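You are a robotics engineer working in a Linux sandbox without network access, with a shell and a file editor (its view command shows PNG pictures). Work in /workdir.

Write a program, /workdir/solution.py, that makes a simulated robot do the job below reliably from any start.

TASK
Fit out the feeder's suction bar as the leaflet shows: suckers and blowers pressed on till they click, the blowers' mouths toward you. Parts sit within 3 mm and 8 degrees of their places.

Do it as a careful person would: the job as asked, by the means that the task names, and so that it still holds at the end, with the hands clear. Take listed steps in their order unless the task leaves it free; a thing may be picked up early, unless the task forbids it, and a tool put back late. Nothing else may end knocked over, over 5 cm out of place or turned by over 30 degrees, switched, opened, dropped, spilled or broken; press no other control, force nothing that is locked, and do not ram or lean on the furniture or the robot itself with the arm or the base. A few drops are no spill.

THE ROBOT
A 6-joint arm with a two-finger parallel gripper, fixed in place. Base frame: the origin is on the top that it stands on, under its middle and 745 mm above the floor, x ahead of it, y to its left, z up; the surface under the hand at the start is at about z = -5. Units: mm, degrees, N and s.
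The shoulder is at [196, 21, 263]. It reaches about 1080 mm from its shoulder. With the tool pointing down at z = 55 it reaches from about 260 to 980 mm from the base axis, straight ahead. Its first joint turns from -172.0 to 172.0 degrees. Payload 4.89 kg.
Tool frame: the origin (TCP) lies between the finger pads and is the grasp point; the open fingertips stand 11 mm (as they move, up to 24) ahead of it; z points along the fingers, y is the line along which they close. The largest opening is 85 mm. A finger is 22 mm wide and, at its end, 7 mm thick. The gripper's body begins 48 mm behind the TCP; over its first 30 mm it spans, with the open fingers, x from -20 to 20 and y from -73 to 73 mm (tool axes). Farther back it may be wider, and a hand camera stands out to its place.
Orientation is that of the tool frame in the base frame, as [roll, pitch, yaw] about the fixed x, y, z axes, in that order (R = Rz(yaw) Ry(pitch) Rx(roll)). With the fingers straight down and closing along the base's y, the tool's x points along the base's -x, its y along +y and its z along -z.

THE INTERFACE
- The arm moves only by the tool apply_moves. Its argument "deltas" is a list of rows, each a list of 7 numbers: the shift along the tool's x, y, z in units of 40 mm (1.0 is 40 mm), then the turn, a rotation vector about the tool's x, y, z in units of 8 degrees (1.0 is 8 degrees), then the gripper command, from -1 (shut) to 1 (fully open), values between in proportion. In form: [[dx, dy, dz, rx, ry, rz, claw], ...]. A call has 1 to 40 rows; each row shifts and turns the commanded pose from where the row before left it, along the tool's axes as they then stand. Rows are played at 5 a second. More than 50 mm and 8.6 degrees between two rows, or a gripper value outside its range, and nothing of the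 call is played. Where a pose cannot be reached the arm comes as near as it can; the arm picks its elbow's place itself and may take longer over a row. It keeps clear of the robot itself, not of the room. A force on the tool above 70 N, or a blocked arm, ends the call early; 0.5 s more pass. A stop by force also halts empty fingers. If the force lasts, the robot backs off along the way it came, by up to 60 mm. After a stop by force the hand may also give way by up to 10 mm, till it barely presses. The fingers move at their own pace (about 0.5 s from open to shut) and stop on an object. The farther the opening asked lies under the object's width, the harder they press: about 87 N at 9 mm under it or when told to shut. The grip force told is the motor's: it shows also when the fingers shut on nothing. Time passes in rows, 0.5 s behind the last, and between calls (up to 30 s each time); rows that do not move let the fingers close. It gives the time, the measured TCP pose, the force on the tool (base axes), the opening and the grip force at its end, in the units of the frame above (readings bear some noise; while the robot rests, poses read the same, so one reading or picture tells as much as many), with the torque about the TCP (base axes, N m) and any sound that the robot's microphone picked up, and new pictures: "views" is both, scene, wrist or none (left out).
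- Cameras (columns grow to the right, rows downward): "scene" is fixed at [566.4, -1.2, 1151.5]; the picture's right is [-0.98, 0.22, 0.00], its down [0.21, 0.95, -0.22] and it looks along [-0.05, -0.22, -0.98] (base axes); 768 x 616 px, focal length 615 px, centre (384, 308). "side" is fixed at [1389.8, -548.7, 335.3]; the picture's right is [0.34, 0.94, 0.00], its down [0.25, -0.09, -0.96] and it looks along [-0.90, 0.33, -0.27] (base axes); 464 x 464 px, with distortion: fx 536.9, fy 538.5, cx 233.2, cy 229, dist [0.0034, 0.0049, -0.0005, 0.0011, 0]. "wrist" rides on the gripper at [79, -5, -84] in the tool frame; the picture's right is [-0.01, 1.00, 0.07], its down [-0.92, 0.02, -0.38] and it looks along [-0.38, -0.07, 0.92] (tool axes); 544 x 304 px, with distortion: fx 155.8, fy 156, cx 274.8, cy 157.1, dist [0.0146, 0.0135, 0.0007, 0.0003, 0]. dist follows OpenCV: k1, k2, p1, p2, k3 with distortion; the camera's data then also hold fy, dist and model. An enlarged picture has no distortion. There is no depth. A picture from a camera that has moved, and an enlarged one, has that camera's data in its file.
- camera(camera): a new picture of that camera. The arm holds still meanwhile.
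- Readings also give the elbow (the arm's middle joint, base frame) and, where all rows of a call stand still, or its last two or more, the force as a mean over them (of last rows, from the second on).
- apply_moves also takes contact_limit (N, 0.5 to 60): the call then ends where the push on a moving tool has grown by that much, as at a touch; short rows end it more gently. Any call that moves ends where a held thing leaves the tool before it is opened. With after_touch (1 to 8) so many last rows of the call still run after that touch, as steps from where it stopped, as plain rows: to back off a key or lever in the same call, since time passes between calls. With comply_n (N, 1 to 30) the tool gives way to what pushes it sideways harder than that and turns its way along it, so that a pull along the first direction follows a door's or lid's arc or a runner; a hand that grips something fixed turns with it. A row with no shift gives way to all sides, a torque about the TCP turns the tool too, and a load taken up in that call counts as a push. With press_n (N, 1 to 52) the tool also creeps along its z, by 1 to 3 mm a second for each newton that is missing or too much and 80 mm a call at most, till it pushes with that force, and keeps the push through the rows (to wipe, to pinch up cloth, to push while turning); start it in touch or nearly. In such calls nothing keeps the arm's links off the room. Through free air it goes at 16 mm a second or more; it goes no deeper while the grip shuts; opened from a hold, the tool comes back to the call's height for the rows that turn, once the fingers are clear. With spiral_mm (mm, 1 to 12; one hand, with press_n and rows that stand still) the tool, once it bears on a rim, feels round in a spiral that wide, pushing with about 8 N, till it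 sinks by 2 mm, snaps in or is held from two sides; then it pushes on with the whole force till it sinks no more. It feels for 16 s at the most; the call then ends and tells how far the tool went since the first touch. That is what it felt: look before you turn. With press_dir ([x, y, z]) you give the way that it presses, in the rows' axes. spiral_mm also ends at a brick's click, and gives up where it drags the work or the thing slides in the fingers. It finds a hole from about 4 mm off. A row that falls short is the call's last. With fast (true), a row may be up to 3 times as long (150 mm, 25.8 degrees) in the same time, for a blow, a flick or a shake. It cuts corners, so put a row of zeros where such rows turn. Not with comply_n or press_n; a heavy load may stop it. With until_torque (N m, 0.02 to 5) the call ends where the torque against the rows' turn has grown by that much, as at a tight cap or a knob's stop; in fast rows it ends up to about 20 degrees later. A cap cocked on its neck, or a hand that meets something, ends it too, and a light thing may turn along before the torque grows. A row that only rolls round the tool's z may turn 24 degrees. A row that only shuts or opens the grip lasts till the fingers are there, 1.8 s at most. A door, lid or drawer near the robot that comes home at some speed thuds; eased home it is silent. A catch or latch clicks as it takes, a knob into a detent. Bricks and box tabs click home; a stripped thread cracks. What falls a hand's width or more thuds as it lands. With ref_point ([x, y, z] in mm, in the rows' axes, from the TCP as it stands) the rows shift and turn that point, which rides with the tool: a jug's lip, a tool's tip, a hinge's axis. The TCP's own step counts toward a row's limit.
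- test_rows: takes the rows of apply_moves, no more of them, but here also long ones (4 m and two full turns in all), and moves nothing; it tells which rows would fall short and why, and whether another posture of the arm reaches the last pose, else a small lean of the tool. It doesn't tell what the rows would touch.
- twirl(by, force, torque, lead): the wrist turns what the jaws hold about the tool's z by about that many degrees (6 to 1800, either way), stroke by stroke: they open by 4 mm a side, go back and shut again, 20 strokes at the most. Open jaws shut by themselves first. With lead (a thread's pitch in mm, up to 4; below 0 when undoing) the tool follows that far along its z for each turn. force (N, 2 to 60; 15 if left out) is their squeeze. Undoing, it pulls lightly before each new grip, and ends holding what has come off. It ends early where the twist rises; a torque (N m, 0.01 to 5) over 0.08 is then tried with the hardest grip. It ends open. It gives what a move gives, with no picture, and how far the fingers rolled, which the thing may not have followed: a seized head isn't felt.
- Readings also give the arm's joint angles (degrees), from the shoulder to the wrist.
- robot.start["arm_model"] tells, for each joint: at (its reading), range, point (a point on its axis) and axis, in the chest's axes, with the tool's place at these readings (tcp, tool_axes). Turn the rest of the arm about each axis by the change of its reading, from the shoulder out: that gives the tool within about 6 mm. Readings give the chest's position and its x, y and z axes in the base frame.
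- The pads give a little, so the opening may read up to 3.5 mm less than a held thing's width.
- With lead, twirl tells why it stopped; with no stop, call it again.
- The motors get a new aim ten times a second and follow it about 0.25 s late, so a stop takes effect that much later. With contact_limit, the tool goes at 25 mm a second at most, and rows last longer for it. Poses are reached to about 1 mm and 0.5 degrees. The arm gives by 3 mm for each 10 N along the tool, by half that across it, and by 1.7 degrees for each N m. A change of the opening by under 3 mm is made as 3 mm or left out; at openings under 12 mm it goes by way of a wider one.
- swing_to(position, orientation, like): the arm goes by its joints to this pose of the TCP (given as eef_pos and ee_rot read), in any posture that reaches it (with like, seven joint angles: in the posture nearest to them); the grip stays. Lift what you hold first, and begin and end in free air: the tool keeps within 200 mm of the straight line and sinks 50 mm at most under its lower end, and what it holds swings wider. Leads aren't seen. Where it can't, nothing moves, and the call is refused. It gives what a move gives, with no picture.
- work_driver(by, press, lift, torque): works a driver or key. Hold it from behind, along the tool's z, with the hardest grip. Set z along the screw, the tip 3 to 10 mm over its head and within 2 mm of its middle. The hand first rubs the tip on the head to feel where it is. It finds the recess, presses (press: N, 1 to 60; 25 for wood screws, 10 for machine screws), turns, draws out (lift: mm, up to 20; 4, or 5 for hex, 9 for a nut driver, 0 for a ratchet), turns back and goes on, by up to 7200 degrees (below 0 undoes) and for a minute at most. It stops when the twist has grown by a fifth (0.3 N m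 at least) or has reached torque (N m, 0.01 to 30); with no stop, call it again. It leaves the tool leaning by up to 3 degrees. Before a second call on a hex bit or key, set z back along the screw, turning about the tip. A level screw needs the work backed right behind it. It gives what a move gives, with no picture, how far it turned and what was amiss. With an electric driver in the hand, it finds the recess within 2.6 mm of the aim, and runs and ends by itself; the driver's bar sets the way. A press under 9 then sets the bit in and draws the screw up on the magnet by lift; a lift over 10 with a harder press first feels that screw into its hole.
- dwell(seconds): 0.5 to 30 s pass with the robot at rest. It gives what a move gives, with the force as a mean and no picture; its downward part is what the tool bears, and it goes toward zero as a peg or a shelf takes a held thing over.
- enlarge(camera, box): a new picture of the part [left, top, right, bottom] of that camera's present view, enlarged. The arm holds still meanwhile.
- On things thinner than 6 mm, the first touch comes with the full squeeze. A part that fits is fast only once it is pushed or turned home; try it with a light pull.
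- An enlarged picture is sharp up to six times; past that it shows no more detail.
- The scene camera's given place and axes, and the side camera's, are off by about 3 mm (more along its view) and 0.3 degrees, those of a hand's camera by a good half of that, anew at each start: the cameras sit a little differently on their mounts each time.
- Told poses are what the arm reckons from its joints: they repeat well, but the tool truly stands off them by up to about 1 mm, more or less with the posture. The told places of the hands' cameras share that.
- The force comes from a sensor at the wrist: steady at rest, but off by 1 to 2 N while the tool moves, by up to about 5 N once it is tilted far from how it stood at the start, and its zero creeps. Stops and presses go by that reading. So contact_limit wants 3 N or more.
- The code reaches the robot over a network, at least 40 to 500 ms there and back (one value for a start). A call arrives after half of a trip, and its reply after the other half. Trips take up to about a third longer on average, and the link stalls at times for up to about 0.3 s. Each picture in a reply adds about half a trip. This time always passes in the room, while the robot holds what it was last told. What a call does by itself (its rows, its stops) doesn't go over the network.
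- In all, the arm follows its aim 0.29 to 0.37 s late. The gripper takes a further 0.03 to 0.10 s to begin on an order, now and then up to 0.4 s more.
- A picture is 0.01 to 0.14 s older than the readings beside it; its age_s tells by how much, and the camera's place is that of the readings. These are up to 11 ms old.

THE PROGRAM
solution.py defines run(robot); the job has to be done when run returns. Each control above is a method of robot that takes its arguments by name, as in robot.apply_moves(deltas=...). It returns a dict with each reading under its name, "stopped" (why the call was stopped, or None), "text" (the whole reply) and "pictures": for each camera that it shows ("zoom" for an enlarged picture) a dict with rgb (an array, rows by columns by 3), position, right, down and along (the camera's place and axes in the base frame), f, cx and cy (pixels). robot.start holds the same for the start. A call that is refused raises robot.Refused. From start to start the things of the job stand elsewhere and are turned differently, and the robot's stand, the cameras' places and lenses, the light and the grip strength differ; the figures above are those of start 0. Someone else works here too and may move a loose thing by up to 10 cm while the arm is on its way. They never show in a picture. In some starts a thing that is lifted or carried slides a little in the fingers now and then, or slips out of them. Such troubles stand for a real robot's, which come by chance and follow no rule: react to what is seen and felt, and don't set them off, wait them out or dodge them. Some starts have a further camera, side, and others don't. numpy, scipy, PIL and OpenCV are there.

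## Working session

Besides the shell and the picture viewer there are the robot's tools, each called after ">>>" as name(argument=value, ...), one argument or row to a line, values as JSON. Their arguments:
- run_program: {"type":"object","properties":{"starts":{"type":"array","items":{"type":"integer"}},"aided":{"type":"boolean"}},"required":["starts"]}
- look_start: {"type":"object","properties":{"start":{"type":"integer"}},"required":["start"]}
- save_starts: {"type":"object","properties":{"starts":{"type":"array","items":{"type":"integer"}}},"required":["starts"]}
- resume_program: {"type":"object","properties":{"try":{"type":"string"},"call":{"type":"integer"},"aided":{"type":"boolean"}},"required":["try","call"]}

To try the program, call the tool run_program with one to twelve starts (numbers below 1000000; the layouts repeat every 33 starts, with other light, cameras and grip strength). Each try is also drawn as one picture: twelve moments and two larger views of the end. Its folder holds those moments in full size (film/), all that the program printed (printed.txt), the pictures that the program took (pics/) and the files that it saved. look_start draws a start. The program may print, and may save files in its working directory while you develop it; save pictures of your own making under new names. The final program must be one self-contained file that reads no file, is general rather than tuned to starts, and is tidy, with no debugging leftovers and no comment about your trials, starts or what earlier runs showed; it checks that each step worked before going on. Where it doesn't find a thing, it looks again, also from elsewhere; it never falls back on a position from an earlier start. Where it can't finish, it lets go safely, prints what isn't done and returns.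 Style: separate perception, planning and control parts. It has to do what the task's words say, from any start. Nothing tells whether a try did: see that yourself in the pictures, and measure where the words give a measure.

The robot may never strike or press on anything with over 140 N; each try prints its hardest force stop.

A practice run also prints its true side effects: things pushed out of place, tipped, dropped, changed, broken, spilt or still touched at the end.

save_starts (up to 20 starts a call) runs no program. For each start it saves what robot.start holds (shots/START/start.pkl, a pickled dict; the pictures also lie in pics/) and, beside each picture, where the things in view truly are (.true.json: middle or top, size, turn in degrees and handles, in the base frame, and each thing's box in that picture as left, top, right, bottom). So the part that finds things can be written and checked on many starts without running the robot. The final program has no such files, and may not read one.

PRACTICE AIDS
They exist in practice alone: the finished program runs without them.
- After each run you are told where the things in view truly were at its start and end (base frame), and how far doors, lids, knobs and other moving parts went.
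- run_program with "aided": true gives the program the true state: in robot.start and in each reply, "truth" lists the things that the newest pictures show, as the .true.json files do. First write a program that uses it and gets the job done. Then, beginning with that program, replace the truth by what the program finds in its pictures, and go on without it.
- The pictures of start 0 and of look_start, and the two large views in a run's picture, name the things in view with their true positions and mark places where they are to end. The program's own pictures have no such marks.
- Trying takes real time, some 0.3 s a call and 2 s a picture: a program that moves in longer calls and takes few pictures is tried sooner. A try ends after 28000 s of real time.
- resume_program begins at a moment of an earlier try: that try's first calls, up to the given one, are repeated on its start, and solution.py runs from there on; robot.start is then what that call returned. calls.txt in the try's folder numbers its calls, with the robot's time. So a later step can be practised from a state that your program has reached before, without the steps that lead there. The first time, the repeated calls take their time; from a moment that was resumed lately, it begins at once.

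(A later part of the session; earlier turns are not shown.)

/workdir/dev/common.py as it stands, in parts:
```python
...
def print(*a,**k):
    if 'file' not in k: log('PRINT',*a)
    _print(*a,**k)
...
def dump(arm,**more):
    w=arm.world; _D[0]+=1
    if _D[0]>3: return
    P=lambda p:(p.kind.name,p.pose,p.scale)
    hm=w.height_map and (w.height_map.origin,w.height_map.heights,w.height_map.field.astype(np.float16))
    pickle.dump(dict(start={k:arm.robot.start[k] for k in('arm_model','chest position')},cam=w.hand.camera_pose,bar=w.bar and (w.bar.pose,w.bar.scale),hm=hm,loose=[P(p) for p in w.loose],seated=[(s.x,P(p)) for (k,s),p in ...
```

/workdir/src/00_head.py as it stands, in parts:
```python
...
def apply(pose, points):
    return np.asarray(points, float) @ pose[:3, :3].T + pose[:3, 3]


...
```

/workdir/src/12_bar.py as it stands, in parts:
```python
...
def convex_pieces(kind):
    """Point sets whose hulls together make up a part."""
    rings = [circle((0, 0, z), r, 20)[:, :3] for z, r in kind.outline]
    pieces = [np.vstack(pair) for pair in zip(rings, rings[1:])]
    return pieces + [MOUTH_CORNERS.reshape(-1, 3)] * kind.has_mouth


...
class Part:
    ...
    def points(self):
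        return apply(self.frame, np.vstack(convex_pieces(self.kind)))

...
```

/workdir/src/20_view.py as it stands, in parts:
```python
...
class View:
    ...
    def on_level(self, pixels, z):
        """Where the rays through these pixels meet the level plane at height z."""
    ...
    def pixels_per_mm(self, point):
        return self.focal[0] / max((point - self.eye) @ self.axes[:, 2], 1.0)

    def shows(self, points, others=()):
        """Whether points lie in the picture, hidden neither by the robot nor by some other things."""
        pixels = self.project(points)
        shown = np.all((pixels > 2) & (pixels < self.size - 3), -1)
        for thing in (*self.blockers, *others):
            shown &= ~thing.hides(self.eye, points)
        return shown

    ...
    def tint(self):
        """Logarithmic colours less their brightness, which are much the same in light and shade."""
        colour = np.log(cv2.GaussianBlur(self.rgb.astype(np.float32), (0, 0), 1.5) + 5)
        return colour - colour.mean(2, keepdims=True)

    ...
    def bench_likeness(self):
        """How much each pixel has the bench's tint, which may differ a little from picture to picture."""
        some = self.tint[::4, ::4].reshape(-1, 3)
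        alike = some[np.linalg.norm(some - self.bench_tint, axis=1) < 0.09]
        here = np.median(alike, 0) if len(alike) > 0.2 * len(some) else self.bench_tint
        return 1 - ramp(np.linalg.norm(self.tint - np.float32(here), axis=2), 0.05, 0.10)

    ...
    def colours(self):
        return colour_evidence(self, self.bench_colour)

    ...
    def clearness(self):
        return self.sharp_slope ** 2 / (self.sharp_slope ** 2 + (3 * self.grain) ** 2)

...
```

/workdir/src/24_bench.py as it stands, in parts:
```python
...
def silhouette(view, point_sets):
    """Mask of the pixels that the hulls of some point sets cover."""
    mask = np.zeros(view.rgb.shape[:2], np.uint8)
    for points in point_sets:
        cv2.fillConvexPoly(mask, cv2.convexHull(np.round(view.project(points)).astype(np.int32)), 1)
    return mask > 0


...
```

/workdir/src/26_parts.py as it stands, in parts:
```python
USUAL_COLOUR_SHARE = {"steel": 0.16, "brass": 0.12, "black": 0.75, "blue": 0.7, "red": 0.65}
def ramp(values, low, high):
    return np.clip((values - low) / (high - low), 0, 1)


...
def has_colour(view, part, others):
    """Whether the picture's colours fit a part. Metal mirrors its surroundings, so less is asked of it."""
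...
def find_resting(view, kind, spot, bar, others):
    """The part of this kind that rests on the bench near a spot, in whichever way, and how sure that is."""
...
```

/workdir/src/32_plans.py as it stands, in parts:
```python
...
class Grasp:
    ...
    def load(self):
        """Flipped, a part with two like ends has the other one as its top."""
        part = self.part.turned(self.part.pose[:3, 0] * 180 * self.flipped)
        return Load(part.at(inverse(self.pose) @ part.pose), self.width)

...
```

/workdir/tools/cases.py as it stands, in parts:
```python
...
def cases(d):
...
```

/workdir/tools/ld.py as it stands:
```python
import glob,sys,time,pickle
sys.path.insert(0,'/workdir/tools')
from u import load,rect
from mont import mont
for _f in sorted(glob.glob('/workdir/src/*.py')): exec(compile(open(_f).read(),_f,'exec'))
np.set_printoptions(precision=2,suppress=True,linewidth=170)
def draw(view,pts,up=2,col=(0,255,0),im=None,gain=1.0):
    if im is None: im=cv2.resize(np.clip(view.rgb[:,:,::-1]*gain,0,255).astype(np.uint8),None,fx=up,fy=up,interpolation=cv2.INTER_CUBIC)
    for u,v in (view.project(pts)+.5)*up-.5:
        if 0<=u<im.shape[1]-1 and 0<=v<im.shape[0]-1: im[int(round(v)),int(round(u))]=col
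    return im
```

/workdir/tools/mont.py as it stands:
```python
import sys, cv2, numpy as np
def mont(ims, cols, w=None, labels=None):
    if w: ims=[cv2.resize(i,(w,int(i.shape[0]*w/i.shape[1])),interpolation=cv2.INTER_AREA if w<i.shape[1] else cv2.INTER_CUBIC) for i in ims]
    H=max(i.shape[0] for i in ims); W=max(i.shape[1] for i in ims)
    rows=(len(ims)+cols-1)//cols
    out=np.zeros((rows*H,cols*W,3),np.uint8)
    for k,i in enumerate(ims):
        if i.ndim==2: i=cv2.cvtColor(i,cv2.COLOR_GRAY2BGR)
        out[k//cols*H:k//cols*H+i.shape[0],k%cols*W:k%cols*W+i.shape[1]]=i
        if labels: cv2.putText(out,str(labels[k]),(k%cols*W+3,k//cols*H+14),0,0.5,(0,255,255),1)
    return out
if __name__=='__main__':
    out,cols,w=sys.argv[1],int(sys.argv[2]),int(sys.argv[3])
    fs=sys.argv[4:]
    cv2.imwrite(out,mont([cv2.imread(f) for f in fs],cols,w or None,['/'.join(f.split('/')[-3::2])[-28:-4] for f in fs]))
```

```bash
cd /workdir && cat dev/e6.py; cat src/30_world.py
```

```text
def run(robot):
    patch(robot)
    arm = Arm(robot); cams=Cameras(robot, arm)
    tip=apply(arm.pose,(0,0,16))-Z*42
    def shot(k):
        v=cams.zoom('wrist',tip+Z*15,35); cv2.imwrite('s%02d.jpg'%k,v.rgb[:,:,::-1])
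    shot(0)
    arm.set_opening(0); shot(1)
    p0=arm.pose; f0=arm.rest(); push=np.zeros(3)
    for k in range(0,22):
        arm.nudge(np.r_[push[:2]/6,-1.5],rest=2); push=arm.force-f0
        log(k,arm.position-p0[:3,3],rotation_between(p0,arm.pose),'F',push,arm.opening,arm.grip_force)
        if k==6: shot(2)
        if push[2]>45 or arm.clicks: break
    shot(3)
    for k in range(10):
        arm.nudge(np.r_[push[:2]/6,max(push[2]/4,1)],rest=2); push=arm.force-f0
        log('up',k,arm.position-p0[:3,3],rotation_between(p0,arm.pose),'F',push,arm.opening,arm.grip_force)
        if push[2]<2: break
# ======================================================================================
# Planning
# ======================================================================================


class World:
    """What is known of the bench, and how much room it leaves the arm."""
    BENCH, BAR, PARTS, THINGS, ROBOT, WALL = range(6)
    AMPLE = np.array([14.0, 14.0, 14.0, 35.0, 20.0, 14.0])

    def __init__(self, kinematics, hand):
        self.kinematics, self.hand = kinematics, hand
        self.bar = None
        self.height_map = None
        self.loose = []      # parts on the bench
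        self.seated = {}     # parts on the bar, by (kind, seat)

    def parts(self, but=None):
        return [part for part in (*self.loose, *self.seated.values()) if part is not but]

    def near(self, part, reach):
        """The other parts and the pieces of the bar that are within some reach of a part."""
        return [thing for thing in self.parts(part) + self.bar.boxes if thing.distance(part.middle) < reach]

    def free_seats(self, kind):
        return [seat for seat in kind.seats if (kind, seat) not in self.seated]

    def missing(self, kind):
        return len(self.free_seats(kind)) > sum(part.kind is kind for part in self.loose)

    def is_vacant(self, point):
        return all(part.distance(point) > 2 for part in self.parts())

    def gaps(self, pose, opening, held=None, ignore=None):
        """The room to spare toward the bench, the bar, the parts, other things, the robot and the wall.

        Below zero, the pose is too tight. A held part is given in tool axes.
        """
        joints = self.kinematics.joints(pose)
        if joints is None:
            return np.full_like(self.AMPLE, -100.0)
        balls = self.hand.balls(opening)
        hand = np.c_[apply(pose, balls[:, :3]), balls[:, 3] + 0.8 + 0.04 * (FINGER_REACH - balls[:, 2])]
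        if held is not None:
            hand = np.vstack([hand, np.c_[apply(pose, held.points), np.full(len(held.points), -1.0)]])
        links = self.kinematics.links(joints)
        upper, fore, elbow, *wrist = (link.balls() for link in links[1:])
        outer = np.vstack([hand, *wrist])
        gaps = self.AMPLE.copy()
        gaps[self.ROBOT] = min(gap(STAND + (links[0],), outer) - 8, gap(links[1:3], hand) - 8,
                               gap(links[1:2], wrist[-1]) - 8, gap(STAND[2:3], np.vstack([upper[6:], fore])) - 8)
        if self.bar is None:
            gaps[self.WALL] = joints[1] + 5     # until the wall's place is known, the upper arm stays upright
        else:
            low = outer[outer[:, 2] - outer[:, 3] < self.bar.centre[2] + 75]
            gaps[self.BENCH] = np.min(outer[:, 2] - outer[:, 3]) - self.bar.bench_level
            arm = np.vstack([outer, elbow])
            gaps[self.WALL] = ROOM_BEHIND_BAR - np.max(apply(inverse(self.bar.pose), arm[:, :3])[:, 1] + arm[:, 3])
            if len(low):
                middle = low[:, :3].mean(0)
                span = np.max(np.linalg.norm(low[:, :3] - middle, axis=1) + low[:, 3]) + 14
                gaps[self.BAR] = gap([box for box in self.bar.boxes if box.distance(middle) < span], low)
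                gaps[self.PARTS] = gap([part for part in self.parts(ignore)
                                        if np.linalg.norm(part.middle - middle) < span + 35], low)
        if self.height_map is not None:
            beyond_shoulder = np.linalg.norm(upper[:, :2] - self.kinematics.root[:2], axis=1) > 240
            arm = np.vstack([outer, fore, upper[beyond_shoulder]])
            # The map overstates low things most, so low down some overlap with it is borne.
            arm[:, 3] -= np.interp(arm[:, 2] - self.bar.bench_level, (20, 150), (22, 8))
            gaps[self.THINGS] = gap([self.height_map], arm)
        return np.minimum(gaps, self.AMPLE)

    def tightness(self, poses, opening, held=None, ignore=None):
        """A cost for how little room there is at some poses; infinite if one of them is too tight."""
        least = self.AMPLE
        for pose in poses:
            least = np.minimum(least, self.gaps(pose, opening, held, ignore))
            if least.min() < 0:
                return np.inf
        return (1 - least / self.AMPLE) ** 3 @ (0, 15, 20, 90, 50, 20)

    def open_spots(self):
        """Some spots on the bench that are handy and have room around them, each with a cost."""
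        spots = apply(self.bar.pose, lattice((X, 420, 35), (Y, 420, 35))) * (1, 1, 0) + Z * self.bar.bench_level
        things = self.bar.boxes + self.parts() + [self.height_map, STAND_PLATE]
        room = np.min([thing.distance(spots + Z * 5) for thing in things], 0)
        costs = (np.maximum(100 - room, 0) + 0.03 * np.linalg.norm(spots - self.bar.centre, axis=1)
                 + 0.3 * np.linalg.norm([self.kinematics.within_reach(spot, 380, 720) - spot for spot in spots], axis=1))
        chosen = []
        for k in np.argsort(costs):
            if len(chosen) < 12 and room[k] > 45 and all(np.linalg.norm(spots[k] - spot) > 75 for _, spot in chosen):
                chosen.append((costs[k], spots[k]))
        return chosen


def gap(things, balls):
    """The least distance between some things and some balls."""
    return min((np.min(thing.distance(balls[:, :3]) - balls[:, 3]) for thing in things), default=np.inf)


def backed_off(pose, distances):
    return [pose @ shift(-Z * distance) for distance in distances]


def raised(pose, heights):
    return [shift(Z * height) @ pose for height in heights]


def effort(world, start, goal):
    """A cost for the way from a pose, if one is given, to a goal; infinite if that is out of reach."""
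    there, here = (None if pose is None else world.kinematics.joints(pose) for pose in (goal, start))
    if there is None or here is None:
        return np.inf if there is None else 0.0
    return 0.02 * np.linalg.norm(goal[:3, 3] - start[:3, 3]) + 0.04 * abs(there[-1] - here[-1])


def cheapest(candidates, further_cost, enough=40):
    """The cheapest of some (cost, choice), or (inf, None). A further cost, which takes time to work
    out, is added to the most promising ones until enough of them have proved feasible."""
    best = (np.inf, None)
    for cost, choice in sorted(candidates, key=lambda candidate: candidate[0]):
        if cost >= best[0] or enough == 0:
            break
        cost += further_cost(choice)
        enough -= cost < np.inf
        if cost < best[0]:
            best = (cost, choice)
    return best


LOOKOUT_LEVEL = 400.0


def viewpoint(world, position, yaw, opening):
    """A free pose near a position, with the fingers down and the camera's side about toward yaw."""
    candidates = [(abs(twist) + 0.3 * abs(aside) + 0.3 * (nearest - 330) + 0.3 * up,
                   hand_pose(world.kinematics.within_reach(position + np.cross(Z, unit(position)) * aside,
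                                                           nearest, 760) + Z * up, yaw + twist))
                  for twist in (0, 20, -20) for aside in (0, 80, -80, 160, -160)
                  for nearest in (330, 400, 470) for up in (0, 40)]
    return cheapest(candidates, lambda pose: world.tightness([pose], opening))[1]


def lookouts(world, frame, opening):
    """High poses round the origin of a frame, from which the wrist camera looks over the bench."""
    poses = [viewpoint(world, apply(frame, (x, y, 0)) * (1, 1, 0) + Z * LOOKOUT_LEVEL,
                       azimuth(frame[:3, 0]) + yaw, opening)
             for x, y, yaw in ((260, 0, 180), (0, 170, 90), (-260, 0, 0), (0, -170, -90))]
    return [pose for pose in poses if pose is not None]


def close_viewpoints(world, spot, opening, start):
    """Up to two poses from which the wrist camera has a slanting, open view of a spot, from different sides."""
    things = [thing for thing in world.parts() + world.bar.boxes if 8 < thing.distance(spot) < 120]
    around = spot + lattice((X, 10, 10), (Y, 10, 10))

    def further_cost(pose):
        eye = apply(pose, world.hand.eye)
        hidden = np.mean(np.any([thing.hides(eye, around) for thing in things], 0))
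        return 150 * hidden + world.tightness(raised(pose, (0, 60, 140)), opening)

    candidates = [(abs(lean + 20) + 0.2 * distance, yaw, hand_pose(spot, yaw, lean) @ shift((20, 0, -distance)))
                  for yaw in range(0, 360, 30) for lean in (-20, 0, 20) for distance in (115, 160)]
    for _ in range(2):
        pose = cheapest([(cost + effort(world, start, pose), pose) for cost, _, pose in candidates], further_cost)[1]
        if pose is not None:
            yield pose
            candidates = [c for c in candidates if abs(wrap(c[1] - azimuth(pose[:3, 1]) - 90)) > 70]


def joint_path(kinematics, stations, step):
    """Poses along straight runs in joint space, no farther apart than one row of a move may go."""
    poses = []
    for a, b in zip(stations, stations[1:]):
        fine = [kinematics.pose(joints) for joints in np.linspace(a, b, 13)]
        rows = [max(np.linalg.norm(q[:3, 3] - p[:3, 3]) / step, np.linalg.norm(rotation_between(p, q)) / 7.5,
                    np.abs(b - a).max() / 120) for p, q in zip(fine, fine[1:])]
        progress = np.r_[0, np.cumsum(rows)]
        shares = np.interp(np.linspace(0, progress[-1], int(np.ceil(progress[-1])) + 1), progress, np.linspace(0, 1, 13))
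        poses += [kinematics.pose(a + (b - a) * share) for share in shares[1:]]
    return poses


def route(world, start, start_joints, goal, opening, held):
    """The lowest way from one pose to another with as much room as there is at its ends, or else
    the roomiest one. None if all are too tight."""
    kinematics = world.kinematics

    def over(pose, level, drawn_in):
        position = np.array([*pose[:2, 3], max(pose[2, 3], level)])
        if drawn_in:
            return hand_pose(kinematics.within_reach(position, 440, 740), azimuth(pose[:3, 1]) + 90)
        return shift(position - pose[:3, 3]) @ pose

    def shortfall(gaps):
        return np.max(np.maximum(wanted - gaps, 0) + 4 * np.maximum(np.minimum(wanted, 6) - gaps - 2, 0))

    at_start = world.gaps(start, opening, held) if kinematics.joints(start) is not None else world.AMPLE
    wanted = np.minimum(at_start, world.gaps(goal, opening, held))
    needed = np.minimum(wanted, 2) - (2, 2, 2, 15, 8, 8)
    best = (np.inf, None)
    for level, out, back in itertools.product((0, 110, 150, 200, 280, LOOKOUT_LEVEL), (False, True), (False, True)):
        stations = [kinematics.joints(pose) for pose in (over(start, level, out), over(goal, level, back), goal)]
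        if any(joints is None for joints in stations) or ((out or back) and level < 150):
            continue
        stations = [start_joints] + stations[int(np.abs(stations[0] - start_joints).max() < 1):]
        least = wanted
        for pose in joint_path(kinematics, stations, 16):
            least = np.minimum(least, world.gaps(pose, opening, held))
            if np.any(least < needed) or shortfall(least) > best[0] - 2:
                break
        else:
            best = (shortfall(least), joint_path(kinematics, stations, 40 if held is None else 30))
            if best[0] < 3:
                break
    return best[1]
```

```bash
cd /workdir && sed -n 274,330p runs/016_start3/log.txt | grep -v 'fit0\|fit1\|held'; head -8 runs/021_start3/log.txt; echo; cat runs/020_start8/log.txt | head -24; sed -n 380,392p runs/016_start3/calls.txt | cut -c1-260
```

```text
  598    load ERR [0.6 0.2 0.4] tilt 0/0 yaw 103/-164.0
  598    aim: bar [-0.3 -0.4  0. ] hand [-0.  -0.2  0.1] [-0.4  0.  -0.6]
  604    depth -0.2 side [1.1 0.4] F [-0.5  0.3  2.4] grip 32.0 26
  604    spiral
  626    depth 30.4 side [-6.1 -6.3] F [-1.2 -0.   8.5] grip 31.2 21
  634 PRINT red blower: it does not show on its seat
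  656 PRINT red blower: none is in sight and within reach
  678 PRINT red blower: none is in sight and within reach
  699 PRINT red blower: none is in sight and within reach
  721 PRINT red blower: none is in sight and within reach
  743 PRINT red blower: none is in sight and within reach
  763 PRINT red blower: none is in sight and within reach
  785 PRINT red blower: none is in sight and within reach
  785 PRINT stopping: gave up on the red blowers
  786 PRINT not done: a red blower is not put on
  608 0 [ 0.2  0.1 -0.9] [0. 0. 0.] F [ 0.  -0.3 -0.1] 32.0 52.1
  609 1 [ 0.1  0.2 -2.6] [ 0.1 -0.   0.1] F [ 0.4 -0.4  0.8] 32.0 52.0
  610 2 [ 0.2  0.2 -2.6] [ 0.1 -0.1  0.1] F [-0.1 -0.3  3.5] 32.0 51.7
  612 3 [ 0.5  0.3 -2.7] [ 0.  -0.4  0.2] F [-1.4 -0.   9.8] 32.0 51.5
  613 4 [ 0.4  0.4 -2.7] [-0.2 -0.3  0.2] F [-0.3 -0.3 12.6] 32.0 51.9
  614 5 [ 0.6  0.5 -2.8] [-0.2 -0.5  0.3] F [-1.3 -0.2 18.5] 32.0 51.3
  616 6 [ 0.8  0.4 -3. ] [-0.3 -0.7  0.3] F [-2.3 -0.3 21.7] 32.0 51.6
  617 7 [ 0.9  0.4 -3.1] [-0.4 -0.7  0.4] F [-1.6 -0.7 27.2] 32.0 51.0

  512 0 [-0.2  0.2 -1.2] [0. 0. 0.] F [ 0.2 -0.1  0.2] 31.2 59.0
  514 1 [-0.2  0.4 -3. ] [0. 0. 0.] F [-0.7 -0.2  0. ] 31.2 59.2
  515 2 [-0.1  0.2 -4.2] [0. 0. 0.] F [-0.3  0.2  0.3] 31.2 58.9
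  517 3 [ 0.1  0.2 -5.4] [-0.  -0.1  0. ] F [-0.  -0.1  2.2] 31.2 58.5
  518 4 [ 0.2  0.  -5.8] [-0.1 -0.3 -0.1] F [-0.6  0.6  5.5] 31.2 59.4
  520 5 [ 0.2  0.1 -6. ] [ 0.  -0.2 -0.1] F [ 0.5 -0.2  8.7] 31.2 59.2
  522 6 [ 0.4 -0.3 -6.6] [ 0.1 -0.5 -0.2] F [-1.   1.6 11.9] 31.2 59.1
  524 7 [ 0.3 -0.3 -7.1] [ 0.1 -0.4 -0.2] F [-0.5  1.3 15. ] 31.2 58.9
  525 8 [ 0.4 -0.3 -9.9] [ 0.1 -0.2 -0.1] F [-0.1  0.1 10.3] 31.2 59.2
  527 9 [  0.4  -0.4 -10.3] [ 0.1 -0.4 -0.2] F [-0.3  0.4 14.1] 31.2 59.3
  528 10 [  0.    0.2 -10.9] [ 0.2 -0.4 -0.2] F [ 0.2  0.3 17.2] 31.2 58.7
  530 11 [  0.3  -0.2 -11.3] [ 0.2 -0.6 -0.2] F [-0.5  1.3 20.5] 31.2 58.2
  532 12 [ -0.1  -0.5 -11.8] [ 0.2 -0.6 -0.2] F [-0.8  0.5 22.6] 31.2 58.0
  533 13 [ -0.2  -0.2 -13. ] [-0.  -0.7 -0.2] F [-2.9 -1.1 24.7] 31.2 57.7
  535 14 [ -0.7  -0.4 -14.8] [ 0.2 -0.6 -0.2] F [-0.9 -0.4 24.1] 31.2 57.7
  536 15 [ -0.3  -1.1 -15.6] [-0.  -0.8 -0.2] F [-2.6 -0.4 26.3] 31.2 58.4
  538 16 [ -0.3  -1.  -17.6] [ 0.3 -0.7 -0.2] F [ 0.5  0.7 25.4] 31.2 58.0
  540 17 [  0.3  -1.1 -19.1] [ 0.4 -0.5 -0.2] F [ 3.1 -0.  23.9] 31.2 55.1
  541 18 [  1.2  -0.7 -20.5] [ 0.5 -0.5 -0.2] F [ 4.9 -0.3 23.6] 30.7 52.8
  543 19 [  1.9  -0.4 -21.6] [ 0.6 -0.6 -0.2] F [ 3.8  1.3 24.8] 30.4 51.8
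  545 20 [  6.4   3.7 -28.9] [ 1.9  0.4 -0.9] F [17.5  7.5  6.7] 22.4 56.8
  547 21 [  6.5   3.8 -29. ] [ 2.   0.6 -1. ] F [ 8.3  8.5 13.5] 22.1 54.5
  549 up 0 [  6.6   3.9 -29. ] [ 1.9  0.6 -0.9] F [3.9 2.3 3.9] 22.1 53.9
  550 up 1 [  6.6   3.9 -28.9] [ 1.9  0.5 -0.7] F [ 3.  -0.7  0.1] 22.1 53.5
380 600.7 s apply_moves
381 601.6 s apply_moves
382 602.6 s apply_moves
383 604.2 s apply_moves
384 626.0 s apply_moves
385 627.5 s apply_moves
386 629.2 s apply_moves
387 629.4 s enlarge
388 630.8 s apply_moves
389 630.9 s enlarge
390 634.5 s apply_moves
391 634.6 s enlarge
392 635.0 s camera
```

```bash
cd /workdir && python3 tools/mont.py /tmp/m.png 3 520 runs/016_start12/fit045.jpg runs/016_start12/fit046.jpg runs/016_start12/fit047.jpg runs/016_start12/fit054.jpg runs/016_start7/fit045.jpg runs/016_start7/fit046.jpg; cat > /tmp/t1.py <<'E'
exec(open('tools/ld.py').read()); exec(open('tools/cases.py').read())
_iso=isolation
def isolation(view, part, others):
    covered = np.uint8(silhouette(view, [apply(part.frame, piece) for piece in convex_pieces(part.kind)]))
    outside, inside = (cv2.distanceTransform(mask, cv2.DIST_L2, 3) / view.pixels_per_mm(part.middle) for mask in (1 - covered, covered))
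    def shown(mask, level):
        pixels = np.argwhere(mask)[::5]
        return tuple(pixels[view.shows(view.on_level(pixels[:, ::-1], level), others)].T)
    ring, body = shown((outside > 2) & (outside < 5), part.points[:, 2].min()), shown(inside > 0.8, part.middle[2])
    colour = view.colours[part.kind.colour]
    print('   ',part.middle,round(part.tilt),len(ring[0]),len(body[0]),'like %.2f body %.2f ring %.2f'%(view.bench_likeness[ring].mean(),colour[body].mean(),colour[ring].mean()), 'ringtint',np.round(np.median(view.tint[ring],0)*100),np.round(view.bench_tint*100))
    return _iso(view,part,others)
ims=[]
for d,ns in (('runs/016_start12',(45,46,47,54)),('runs/016_start7',(45,46))):
    for name,n,view,a,T in cases(d):
        if n in ns and name=='find_resting':
            print(d,n); p,m=find_resting(view,*a); print(m)
            ims.append(cv2.resize(np.uint8(view.bench_likeness*255),(408,228)))
cv2.imwrite('/tmp/l.png',np.vstack([np.hstack(ims[:3]),np.hstack(ims[3:6])]))
E
OMP_NUM_THREADS=1 python3 /tmp/t1.py | awk '/^runs/{c=0} c++<3'
```

```text
runs/016_start12 45
    [600.46  15.56  -1.03] 90 1059 1433 like 0.03 body 0.84 ring 0.00 ringtint [ -0.  14. -14.] [-4. 10. -6.]
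    [600.45  15.55  -1.03] 90 1059 1433 like 0.03 body 0.84 ring 0.00 ringtint [ -0.  14. -14.] [-4. 10. -6.]
runs/016_start12 46
    [600.5   15.36  -1.03] 90 950 1389 like 0.02 body 0.83 ring 0.00 ringtint [ -1.  15. -14.] [-4. 10. -6.]
    [600.53  15.35  -1.03] 90 949 1393 like 0.02 body 0.83 ring 0.00 ringtint [ -1.  15. -14.] [-4. 10. -6.]
runs/016_start12 47
    [600.15  14.85  -1.03] 90 1057 1449 like 0.03 body 0.81 ring 0.00 ringtint [ -0.  14. -14.] [-4. 10. -6.]
    [600.15  14.8   -1.03] 90 1058 1453 like 0.03 body 0.81 ring 0.00 ringtint [ -0.  14. -14.] [-4. 10. -6.]
runs/016_start12 54
    [599.97  15.55  -1.03] 90 1085 1655 like 0.06 body 0.84 ring 0.00 ringtint [ -0.  14. -14.] [-4. 10. -6.]
    [599.15  14.35  -1.03] 90 1089 1651 like 0.06 body 0.79 ring 0.00 ringtint [ -1.  14. -14.] [-4. 10. -6.]
runs/016_start7 45
    [168.91 -41.93   7.24] 0 836 1899 like 1.00 body 0.39 ring 0.09 ringtint [-4.  7. -3.] [-6.  7. -1.]
    [162.76 -40.7   10.48] 66 817 1779 like 1.00 body 0.36 ring 0.19 ringtint [-4.  7. -3.] [-6.  7. -1.]
runs/016_start7 46
    [168.68 -41.27   7.24] 0 806 1725 like 1.00 body 0.79 ring 0.28 ringtint [-6.  9. -3.] [-6.  7. -1.]
    [163.54 -41.84  10.48] 64 815 1828 like 1.00 body 0.77 ring 0.29 ringtint [-6.  9. -3.] [-6.  7. -1.]
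```

View /tmp/m.png

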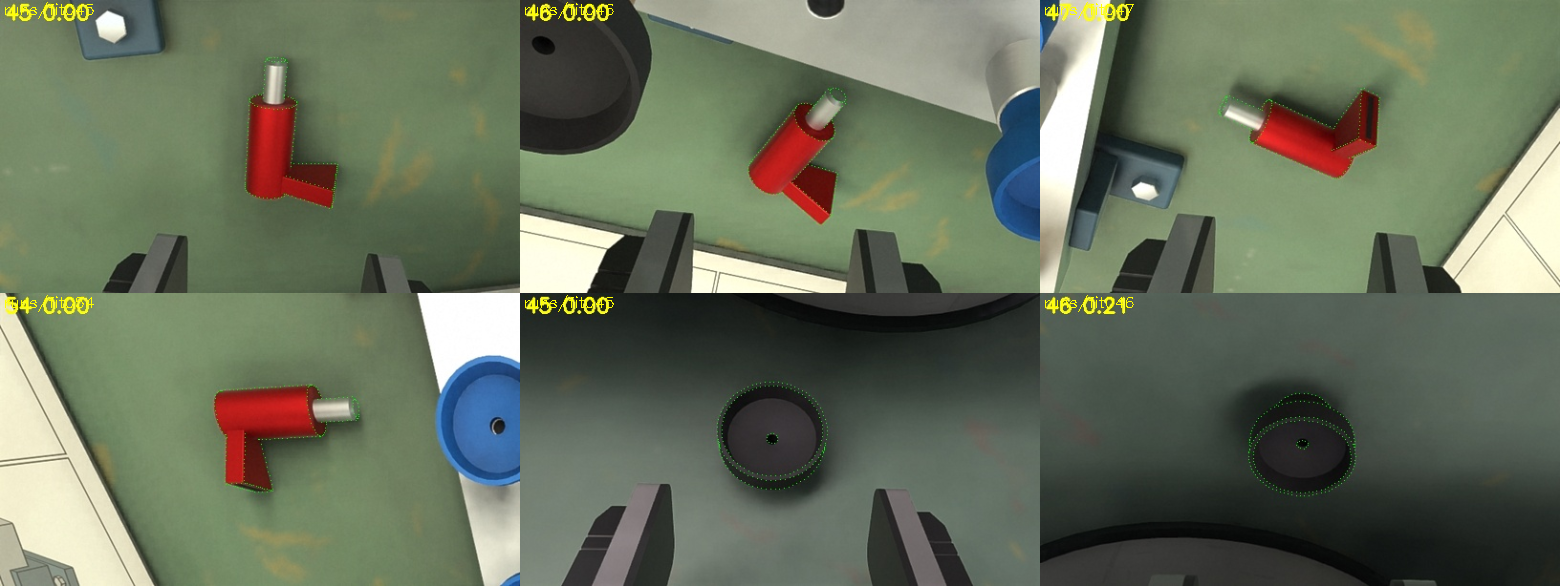

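View /tmp/l.png

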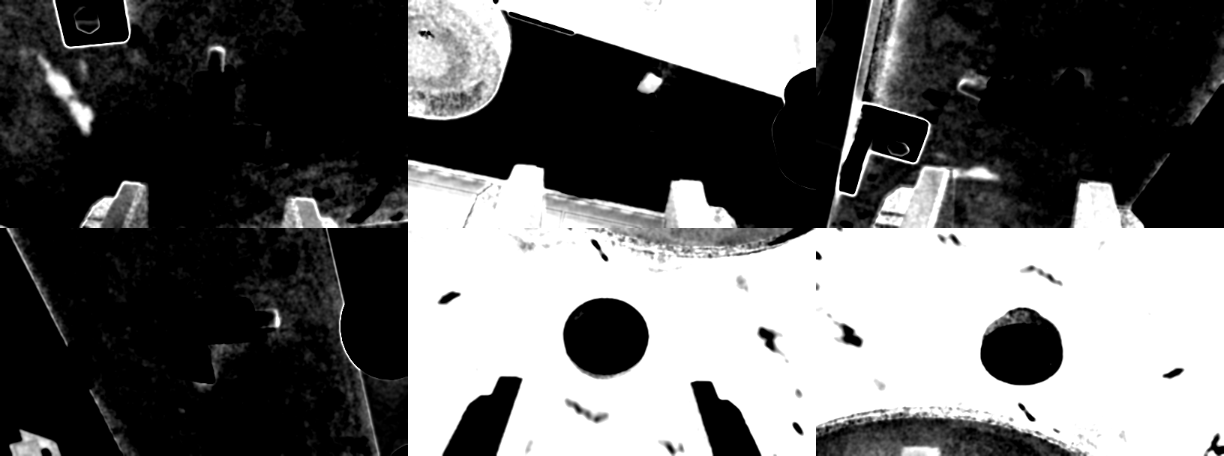

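```bash
cd /workdir && ls tools dev; ls -d runs/*/ | tr '\n' ' '; ls runs/*/cases.pkl | wc -l; cat > /tmp/t2.py <<'E'
exec(open('tools/ld.py').read()); exec(open('tools/cases.py').read())
import glob
def feats(view, part, others):
    covered = np.uint8(silhouette(view, [apply(part.frame, piece) for piece in convex_pieces(part.kind)]))
    outside, inside = (cv2.distanceTransform(mask, cv2.DIST_L2, 3) / view.pixels_per_mm(part.middle) for mask in (1 - covered, covered))
    def shown(mask, level):
        pixels = np.argwhere(mask)[::5]
        return tuple(pixels[view.shows(view.on_level(pixels[:, ::-1], level), others)].T)
    ring, body = shown((outside > 2) & (outside < 5), part.points[:, 2].min()), shown(inside > 0.8, part.middle[2])
    if min(len(ring[0]), len(body[0])) < 10: return (0,0,0,1,0)
    colour = view.colours[part.kind.colour]
    med=np.median(view.tint[ring],0)
    uni=(1-ramp(np.linalg.norm(view.tint[ring]-med,axis=1),0.05,0.10)).mean()
    return view.bench_likeness[ring].mean(),(colour[body].mean()-colour[ring].mean())/USUAL_COLOUR_SHARE[part.kind.colour],uni,np.linalg.norm(med-view.bench_tint),view.clearness[ring].mean()
REC=[]
_fit=fit_part
def fit_part(view,part,others,*a):
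    p,s=_fit(view,part,others,*a); REC.append((p,s,feats(view,p,others),has_colour(view,p,others))); return p,s
out=[]
ds=sorted(glob.glob('runs/*/cases.pkl'))[int(sys.argv[1])::2]
for f in ds:
    d=f[:-10]
    try: C=cases(d)
    except Exception as e: print(d,e); continue
    while C:
        name,n,view,a,T=C.pop(0)
        if name!='find_resting' or not T or view.bench_tint is None: continue
        REC.clear()
        try: find_resting(view,*a)
        except Exception as e: print(d,n,e); break
        rows=[]
        for p,s,ft,hc in REC:
            c=apply(p.frame,(8,0,10)) if p.kind.has_mouth else p.middle
            e=min([np.linalg.norm(c-t['centre']) for t in T if t['name']==p.kind.name],default=999)
            rows.append((e,s,*ft,hc,p.tilt))
        near=view.size[0]==544 and np.linalg.norm(view.eye-a[1])<290
        out.append((d[5:],n,a[0].colour,near,np.array(rows,float)))
pickle.dump(out,open('/tmp/feat%s.pkl'%sys.argv[1],'wb'))
E
export OMP_NUM_THREADS=1 OPENBLAS_NUM_THREADS=1; time (python3 /tmp/t2.py 0 & python3 /tmp/t2.py 1; wait)
```

```text
dev:
common.py
drops.py
e1.py
e2.py
e3.py
e4.py
e5.py
e6.py
leads.py
lib0.py
short.py

tools:
build.sh
cases.py
ed.py
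ld.py
mont.py
regress.py
showcase.py
sv.py
u.py
runs/002_start0/ runs/003_start0/ runs/004_start0/ runs/005_start0/ runs/006_start0/ runs/006_start1/ runs/006_start10/ runs/006_start12/ runs/006_start16/ runs/006_start2/ runs/006_start4/ runs/006_start5/ runs/006_start6/ runs/006_start7/ runs/007_start1/ runs/008_start1/ runs/009_start1/ runs/010_start0/ runs/011_start1/ runs/011_start2/ runs/011_start3/ runs/011_start4/ runs/011_start5/ runs/011_start6/ runs/012_start1/ runs/012_start11/ runs/012_start13/ runs/012_start2/ runs/012_start3/ runs/012_start6/ runs/012_start8/ runs/012_start9/ runs/013_start1/ runs/013_start2/ runs/013_start3/ runs/013_start4/ runs/013_start6/ runs/013_start7/ runs/014_start0/ runs/014_start12/ runs/014_start35/ runs/014_start5/ runs/015_start12/ runs/015_start5/ runs/016_start1/ runs/016_start12/ runs/016_start3/ runs/016_start5/ runs/016_start7/ runs/016_start8/ runs/017_start1/ runs/018_start8/ runs/019_start1/ runs/020_start8/ runs/021_start3/ 31
real	9m8.448s
user	13m41.151s
sys	0m3.226s
```

```bash
cd /workdir && cat > /tmp/t3.py <<'E'
import pickle,numpy as np
np.set_printoptions(precision=2,suppress=True,linewidth=190)
D=pickle.load(open('/tmp/feat0.pkl','rb'))+pickle.load(open('/tmp/feat1.pkl','rb'))
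D=[d for d in D if len(d[4])]
ramp=lambda v,a,b:np.clip((v-a)/(b-a),0,1)
# cols e,s,like,contrast,uni,dist,clear,hc,tilt
def old(R): return R[:,1]*ramp(R[:,2],.55,.95)*ramp(R[:,3],.55,1)
def sup(R): return R[:,1]
def new(R): return R[:,1]*ramp(R[:,4],.55,.95)*(1-ramp(R[:,5],.13,.2))*ramp(R[:,3],.1,.8)
def new2(R): return R[:,1]*(0.5+0.5*ramp(R[:,2],.55,.95)*ramp(R[:,3],.55,1))
for near in (True,False):
  for f in (old,sup,new,new2):
    T=[];F=[]
    for d,n,c,nr,R in D:
        if nr!=near: continue
        m=f(R); k=m.argmax(); v=m[k]*R[k,7]
        if R[:,0].min()<3.5 :
            kk=np.where(R[:,0]<3.5,m+1e-3*R[:,1],-1).argmax(); T.append((m[kk]*R[kk,7],d,n,c,R[kk]))
        elif R[:,0].min()>25: F.append((v,d,n,c,R[k]))
    T.sort(key=lambda t:t[0]);F.sort(key=lambda t:-t[0])
    print('near' if near else 'far',f.__name__,len(T),len(F),'true low',np.array([t[0] for t in T[:14]]),'false high',np.array([t[0] for t in F[:10]]))
    if f is sup:
        for t in T[:4]+F[:8]: print('     %.2f'%t[0],*t[1:])
E
python3 /tmp/t3.py
```

```text
near old 267 70 true low [0. 0. 0. 0. 0. 0. 0. 0. 0. 0. 0. 0. 0. 0.] false high [0.11 0.08 0.01 0.01 0.   0.   0.   0.   0.   0.  ]
near sup 267 70 true low [0.24 0.27 0.28 0.29 0.3  0.3  0.3  0.32 0.32 0.33 0.33 0.34 0.34 0.35] false high [0.51 0.51 0.47 0.47 0.46 0.45 0.44 0.34 0.34 0.33]
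     0.24 013_start1 99 blue [ 3.34  0.24  1.    1.21  1.    0.03  0.13  1.   29.21]
     0.27 013_start1 76 blue [ 1.5   0.27  1.    1.43  1.    0.03  0.16  1.   34.71]
     0.28 013_start1 156 blue [ 1.44  0.28  1.    1.43  1.    0.03  0.16  1.   34.51]
     0.29 013_start1 127 blue [ 1.59  0.29  1.    1.43  1.    0.03  0.16  1.   34.6 ]
     0.51 013_start3 195 steel [349.98   0.51   0.     0.37   0.99   0.11   0.34   1.    90.  ]
     0.51 013_start3 99 steel [350.72   0.51   0.     0.51   0.99   0.11   0.33   1.    90.  ]
     0.47 013_start3 339 steel [349.6    0.47   0.    -0.21   0.98   0.1    0.41   1.    90.  ]
     0.47 013_start3 387 steel [348.3    0.47   0.    -0.2    0.99   0.1    0.4    1.    90.  ]
     0.46 013_start3 243 steel [348.99   0.46   0.    -0.36   0.99   0.1    0.41   1.    90.  ]
     0.45 013_start3 147 steel [372.52   0.45   0.    -0.47   0.99   0.11   0.23   1.    90.  ]
     0.44 013_start3 291 steel [372.19   0.44   0.    -0.89   1.     0.11   0.24   1.    90.  ]
     0.34 013_start3 247 steel [344.84   0.34   0.01   0.96   0.79   0.1    0.26   1.    90.  ]
near new 267 70 true low [0.24 0.25 0.27 0.28 0.29 0.3  0.3  0.3  0.32 0.32 0.33 0.33 0.34 0.34] false high [0.4  0.3  0.29 0.21 0.2  0.2  0.2  0.19 0.19 0.18]
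near new2 267 70 true low [0.24 0.26 0.27 0.28 0.28 0.28 0.29 0.29 0.29 0.29 0.29 0.29 0.3  0.3 ] false high [0.25 0.25 0.24 0.23 0.23 0.23 0.22 0.18 0.17 0.17]
far old 384 902 true low [0.   0.   0.   0.   0.   0.   0.   0.   0.   0.15 0.19 0.23 0.26 0.27] false high [0.23 0.21 0.21 0.2  0.18 0.18 0.17 0.16 0.16 0.15]
far sup 384 902 true low [0.   0.   0.23 0.29 0.29 0.31 0.33 0.33 0.34 0.37 0.38 0.38 0.39 0.39] false high [0.61 0.61 0.61 0.61 0.6  0.6  0.58 0.56 0.56 0.55]
     0.00 014_start0 1 brass [2.04 0.46 1.   1.39 1.   0.02 0.2  0.   0.  ]
     0.00 016_start1 2 brass [2.61 0.46 1.   1.17 1.   0.03 0.2  0.   0.  ]
     0.23 016_start12 8 steel [ 2.95  0.23  1.    1.74  1.    0.01  0.22  1.   90.  ]
     0.29 013_start3 85 steel [ 1.26  0.29  1.    1.93  1.    0.03  0.14  1.   90.  ]
     0.61 013_start3 375 steel [384.55   0.61   0.     1.16   1.     0.11   0.27   1.    90.  ]
     0.61 013_start3 278 steel [384.73   0.61   0.02   1.18   1.     0.11   0.26   1.    90.  ]
     0.61 013_start3 230 steel [384.7    0.61   0.01   1.16   1.     0.11   0.26   1.    90.  ]
     0.61 013_start3 87 steel [384.35   0.61   0.03   1.19   0.99   0.11   0.25   1.    90.  ]
     0.60 013_start3 134 steel [384.39   0.6    0.02   1.44   1.     0.11   0.23   1.    90.  ]
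     0.60 012_start9 1 steel [647.64   0.6    0.     1.12   1.     0.1    0.21   1.    90.  ]
     0.58 013_start3 250 steel [375.29   0.58   0.     1.54   1.     0.1    0.19   1.    90.  ]
     0.56 013_start3 326 steel [383.58   0.56   0.01   0.35   1.     0.11   0.36   1.    90.  ]
far new 384 902 true low [0.   0.   0.2  0.23 0.29 0.31 0.33 0.33 0.34 0.36 0.37 0.38 0.38 0.39] false high [0.61 0.61 0.61 0.61 0.6  0.6  0.58 0.56 0.55 0.53]
far new2 384 902 true low [0.   0.   0.23 0.24 0.24 0.24 0.24 0.24 0.25 0.25 0.25 0.28 0.29 0.31] false high [0.35 0.35 0.35 0.31 0.31 0.3  0.3  0.3  0.3  0.29]
```

```bash
cd /workdir && cat > /tmp/t4.py <<'E'
exec(open('/tmp/t3.py').read().split('for near')[0])
for col in ('steel','brass','black','blue','red'):
 for near in (True,False):
  for f in (old,new):
    T=[];F=[]
    for d,n,c,nr,R in D:
        if nr!=near or c!=col: continue
        m=f(R); k=m.argmax(); v=m[k]*R[k,7]
        if R[:,0].min()<3.5 :
            kk=np.where(R[:,0]<3.5,m+1e-3*R[:,1],-1).argmax(); T.append((m[kk]*R[kk,7],d,n,c,R[kk]))
        elif R[:,0].min()>25: F.append((v,d,n,c,R[k]))
    T.sort(key=lambda t:t[0]);F.sort(key=lambda t:-t[0])
    print(col,'near' if near else 'far',f.__name__,len(T),len(F),'T',np.array([t[0] for t in T[:6]]),'F',np.array([t[0] for t in F[:6]]))
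    if f is new:
        A=np.array([t[4] for t in T]); print('       true: dist max %.2f clear max %.2f contrast min %.2f uni min %.2f'%(A[:,5].max(),A[:,6].max(),A[:,3].min(),A[:,4].min()))
        for t in F[:1]: print('     %.2f'%t[0],*t[1:])
E
python3 /tmp/t4.py
```

```text
steel near old 53 38 T [0.3  0.3  0.32 0.32 0.33 0.34] F [0. 0. 0. 0. 0. 0.]
steel near new 53 38 T [0.3  0.3  0.32 0.32 0.33 0.34] F [0.4  0.3  0.29 0.21 0.2  0.2 ]
       true: dist max 0.10 clear max 0.24 contrast min 1.26 uni min 0.94
     0.40 013_start3 291 steel [352.98   0.4    0.     0.89   0.96   0.11   0.34   1.    90.  ]
steel far old 99 442 T [0.15 0.23 0.29 0.31 0.32 0.33] F [0.21 0.18 0.18 0.17 0.16 0.15]
steel far new 99 442 T [0.23 0.29 0.31 0.33 0.33 0.36] F [0.61 0.61 0.61 0.61 0.6  0.6 ]
       true: dist max 0.06 clear max 0.52 contrast min 0.64 uni min 0.93
     0.61 013_start3 375 steel [384.55   0.61   0.     1.16   1.     0.11   0.27   1.    90.  ]
brass near old 34 12 T [0.34 0.35 0.38 0.42 0.52 0.55] F [0.11 0.   0.   0.   0.   0.  ]
brass near new 34 12 T [0.34 0.35 0.38 0.42 0.52 0.55] F [0.11 0.   0.   0.   0.   0.  ]
       true: dist max 0.09 clear max 0.19 contrast min 3.07 uni min 0.96
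     0.11 016_start5 21 brass [36.83  0.24  0.73  1.77  0.74  0.04  0.27  1.   90.  ]
brass far old 55 52 T [0.   0.   0.34 0.37 0.38 0.42] F [0.23 0.21 0.2  0.16 0.01 0.01]
brass far new 55 52 T [0.   0.   0.34 0.37 0.38 0.42] F [0.24 0.22 0.21 0.19 0.07 0.02]
       true: dist max 0.08 clear max 0.45 contrast min 1.17 uni min 0.95
     0.24 016_start1 4 brass [102.57   0.41   0.78   1.     0.78   0.01   0.22   1.    90.  ]
black near old 44 12 T [0. 0. 0. 0. 0. 0.] F [0.08 0.01 0.01 0.   0.   0.  ]
black near new 44 12 T [0.25 0.35 0.37 0.38 0.51 0.51] F [0.11 0.1  0.1  0.09 0.06 0.06]
       true: dist max 0.09 clear max 0.20 contrast min 0.39 uni min 0.74
     0.11 014_start5 18 black [205.27   0.14   0.95   0.82   0.88   0.05   0.18   1.    62.52]
black far old 75 246 T [0.26 0.27 0.29 0.34 0.4  0.42] F [0.15 0.12 0.11 0.09 0.09 0.08]
black far new 75 246 T [0.43 0.46 0.48 0.49 0.49 0.51] F [0.29 0.29 0.27 0.26 0.25 0.22]
       true: dist max 0.07 clear max 0.55 contrast min 0.74 uni min 0.83
     0.29 012_start11 1 black [463.71   0.42   0.72   0.92   0.83   0.03   0.26   1.    58.1 ]
blue near old 54 8 T [0.24 0.27 0.28 0.29 0.3  0.33] F [0. 0. 0. 0. 0. 0.]
blue near new 54 8 T [0.24 0.27 0.28 0.29 0.3  0.33] F [0. 0. 0. 0. 0. 0.]
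       true: dist max 0.08 clear max 0.28 contrast min 1.21 uni min 0.89
     0.00 013_start1 48 blue [44.9   0.03  0.92 -0.04  0.93  0.05  0.18  0.    0.  ]
blue far old 87 162 T [0.53 0.53 0.54 0.54 0.55 0.57] F [0.04 0.   0.   0.   0.   0.  ]
blue far new 87 162 T [0.53 0.53 0.54 0.54 0.55 0.57] F [0.5  0.5  0.5  0.44 0.43 0.43]
       true: dist max 0.07 clear max 0.56 contrast min 1.38 uni min 0.93
     0.50 016_start1 8 blue [278.58   0.5    0.     0.94   1.     0.1    0.1    1.    71.46]
red near old 82 0 T [0. 0. 0. 0. 0. 0.] F []
red near new 82 0 T [0.38 0.39 0.47 0.48 0.48 0.49] F []
       true: dist max 0.10 clear max 0.29 contrast min 0.92 uni min 0.95
red far old 68 0 T [0. 0. 0. 0. 0. 0.] F []
red far new 68 0 T [0.2  0.4  0.4  0.43 0.43 0.44] F []
       true: dist max 0.10 clear max 0.65 contrast min 1.16 uni min 0.83
```

```bash
cd /workdir && cat > /tmp/t5.py <<'E'
exec(open('/tmp/t3.py').read().split('for near')[0])
SH={"steel": 0.16, "brass": 0.12, "black": 0.75, "blue": 0.7, "red": 0.65}
CC={"steel": (0.11, 0.19), "brass": (0.07, 0.14), "black": (0.1, 0.5), "blue": (0.35, 0.7), "red": (0.3, 0.6)}
for col in SH:
 for near in (True,False):
    def f(R): return R[:,1]*ramp(R[:,4 if near else 2],.55,.95)*ramp(R[:,3]*SH[col],*CC[col])
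    T=[];F=[]
    for d,n,c,nr,R in D:
        if nr!=near or c!=col: continue
        m=f(R); k=m.argmax(); v=m[k]*R[k,7]
        if R[:,0].min()<3.5 :
            kk=np.where(R[:,0]<3.5,m+1e-3*R[:,1],-1).argmax(); T.append((m[kk]*R[kk,7],d,n,c,R[kk]))
        elif R[:,0].min()>25: F.append((v,d,n,c,R[k]))
    T.sort(key=lambda t:t[0]);F.sort(key=lambda t:-t[0])
    print(col,'near' if near else 'far',len(T),len(F),'T',np.array([t[0] for t in T[:8]]),'F',np.array([t[0] for t in F[:6]]))
E
python3 /tmp/t5.py
```

```text
steel near 53 38 T [0.3  0.3  0.32 0.32 0.33 0.34 0.35 0.36] F [0.16 0.11 0.09 0.08 0.07 0.06]
steel far 99 442 T [0.15 0.18 0.23 0.23 0.27 0.27 0.28 0.29] F [0.21 0.17 0.16 0.15 0.15 0.13]
brass near 34 12 T [0.34 0.35 0.38 0.42 0.52 0.55 0.57 0.58] F [0.11 0.   0.   0.   0.   0.  ]
brass far 55 52 T [0.   0.   0.34 0.37 0.38 0.42 0.43 0.43] F [0.21 0.21 0.2  0.16 0.01 0.01]
black near 44 12 T [0.25 0.41 0.43 0.44 0.56 0.62 0.62 0.65] F [0.13 0.12 0.11 0.11 0.07 0.07]
black far 75 246 T [0.43 0.46 0.48 0.49 0.49 0.51 0.51 0.52] F [0.18 0.18 0.17 0.17 0.17 0.16]
blue near 54 8 T [0.24 0.27 0.28 0.29 0.3  0.33 0.36 0.4 ] F [0. 0. 0. 0. 0. 0.]
blue far 87 162 T [0.53 0.53 0.54 0.54 0.55 0.57 0.57 0.58] F [0.05 0.   0.   0.   0.   0.  ]
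red near 82 0 T [0.38 0.39 0.47 0.48 0.48 0.49 0.5  0.5 ] F []
red far 68 0 T [0.   0.   0.   0.   0.   0.   0.   0.19] F []
```

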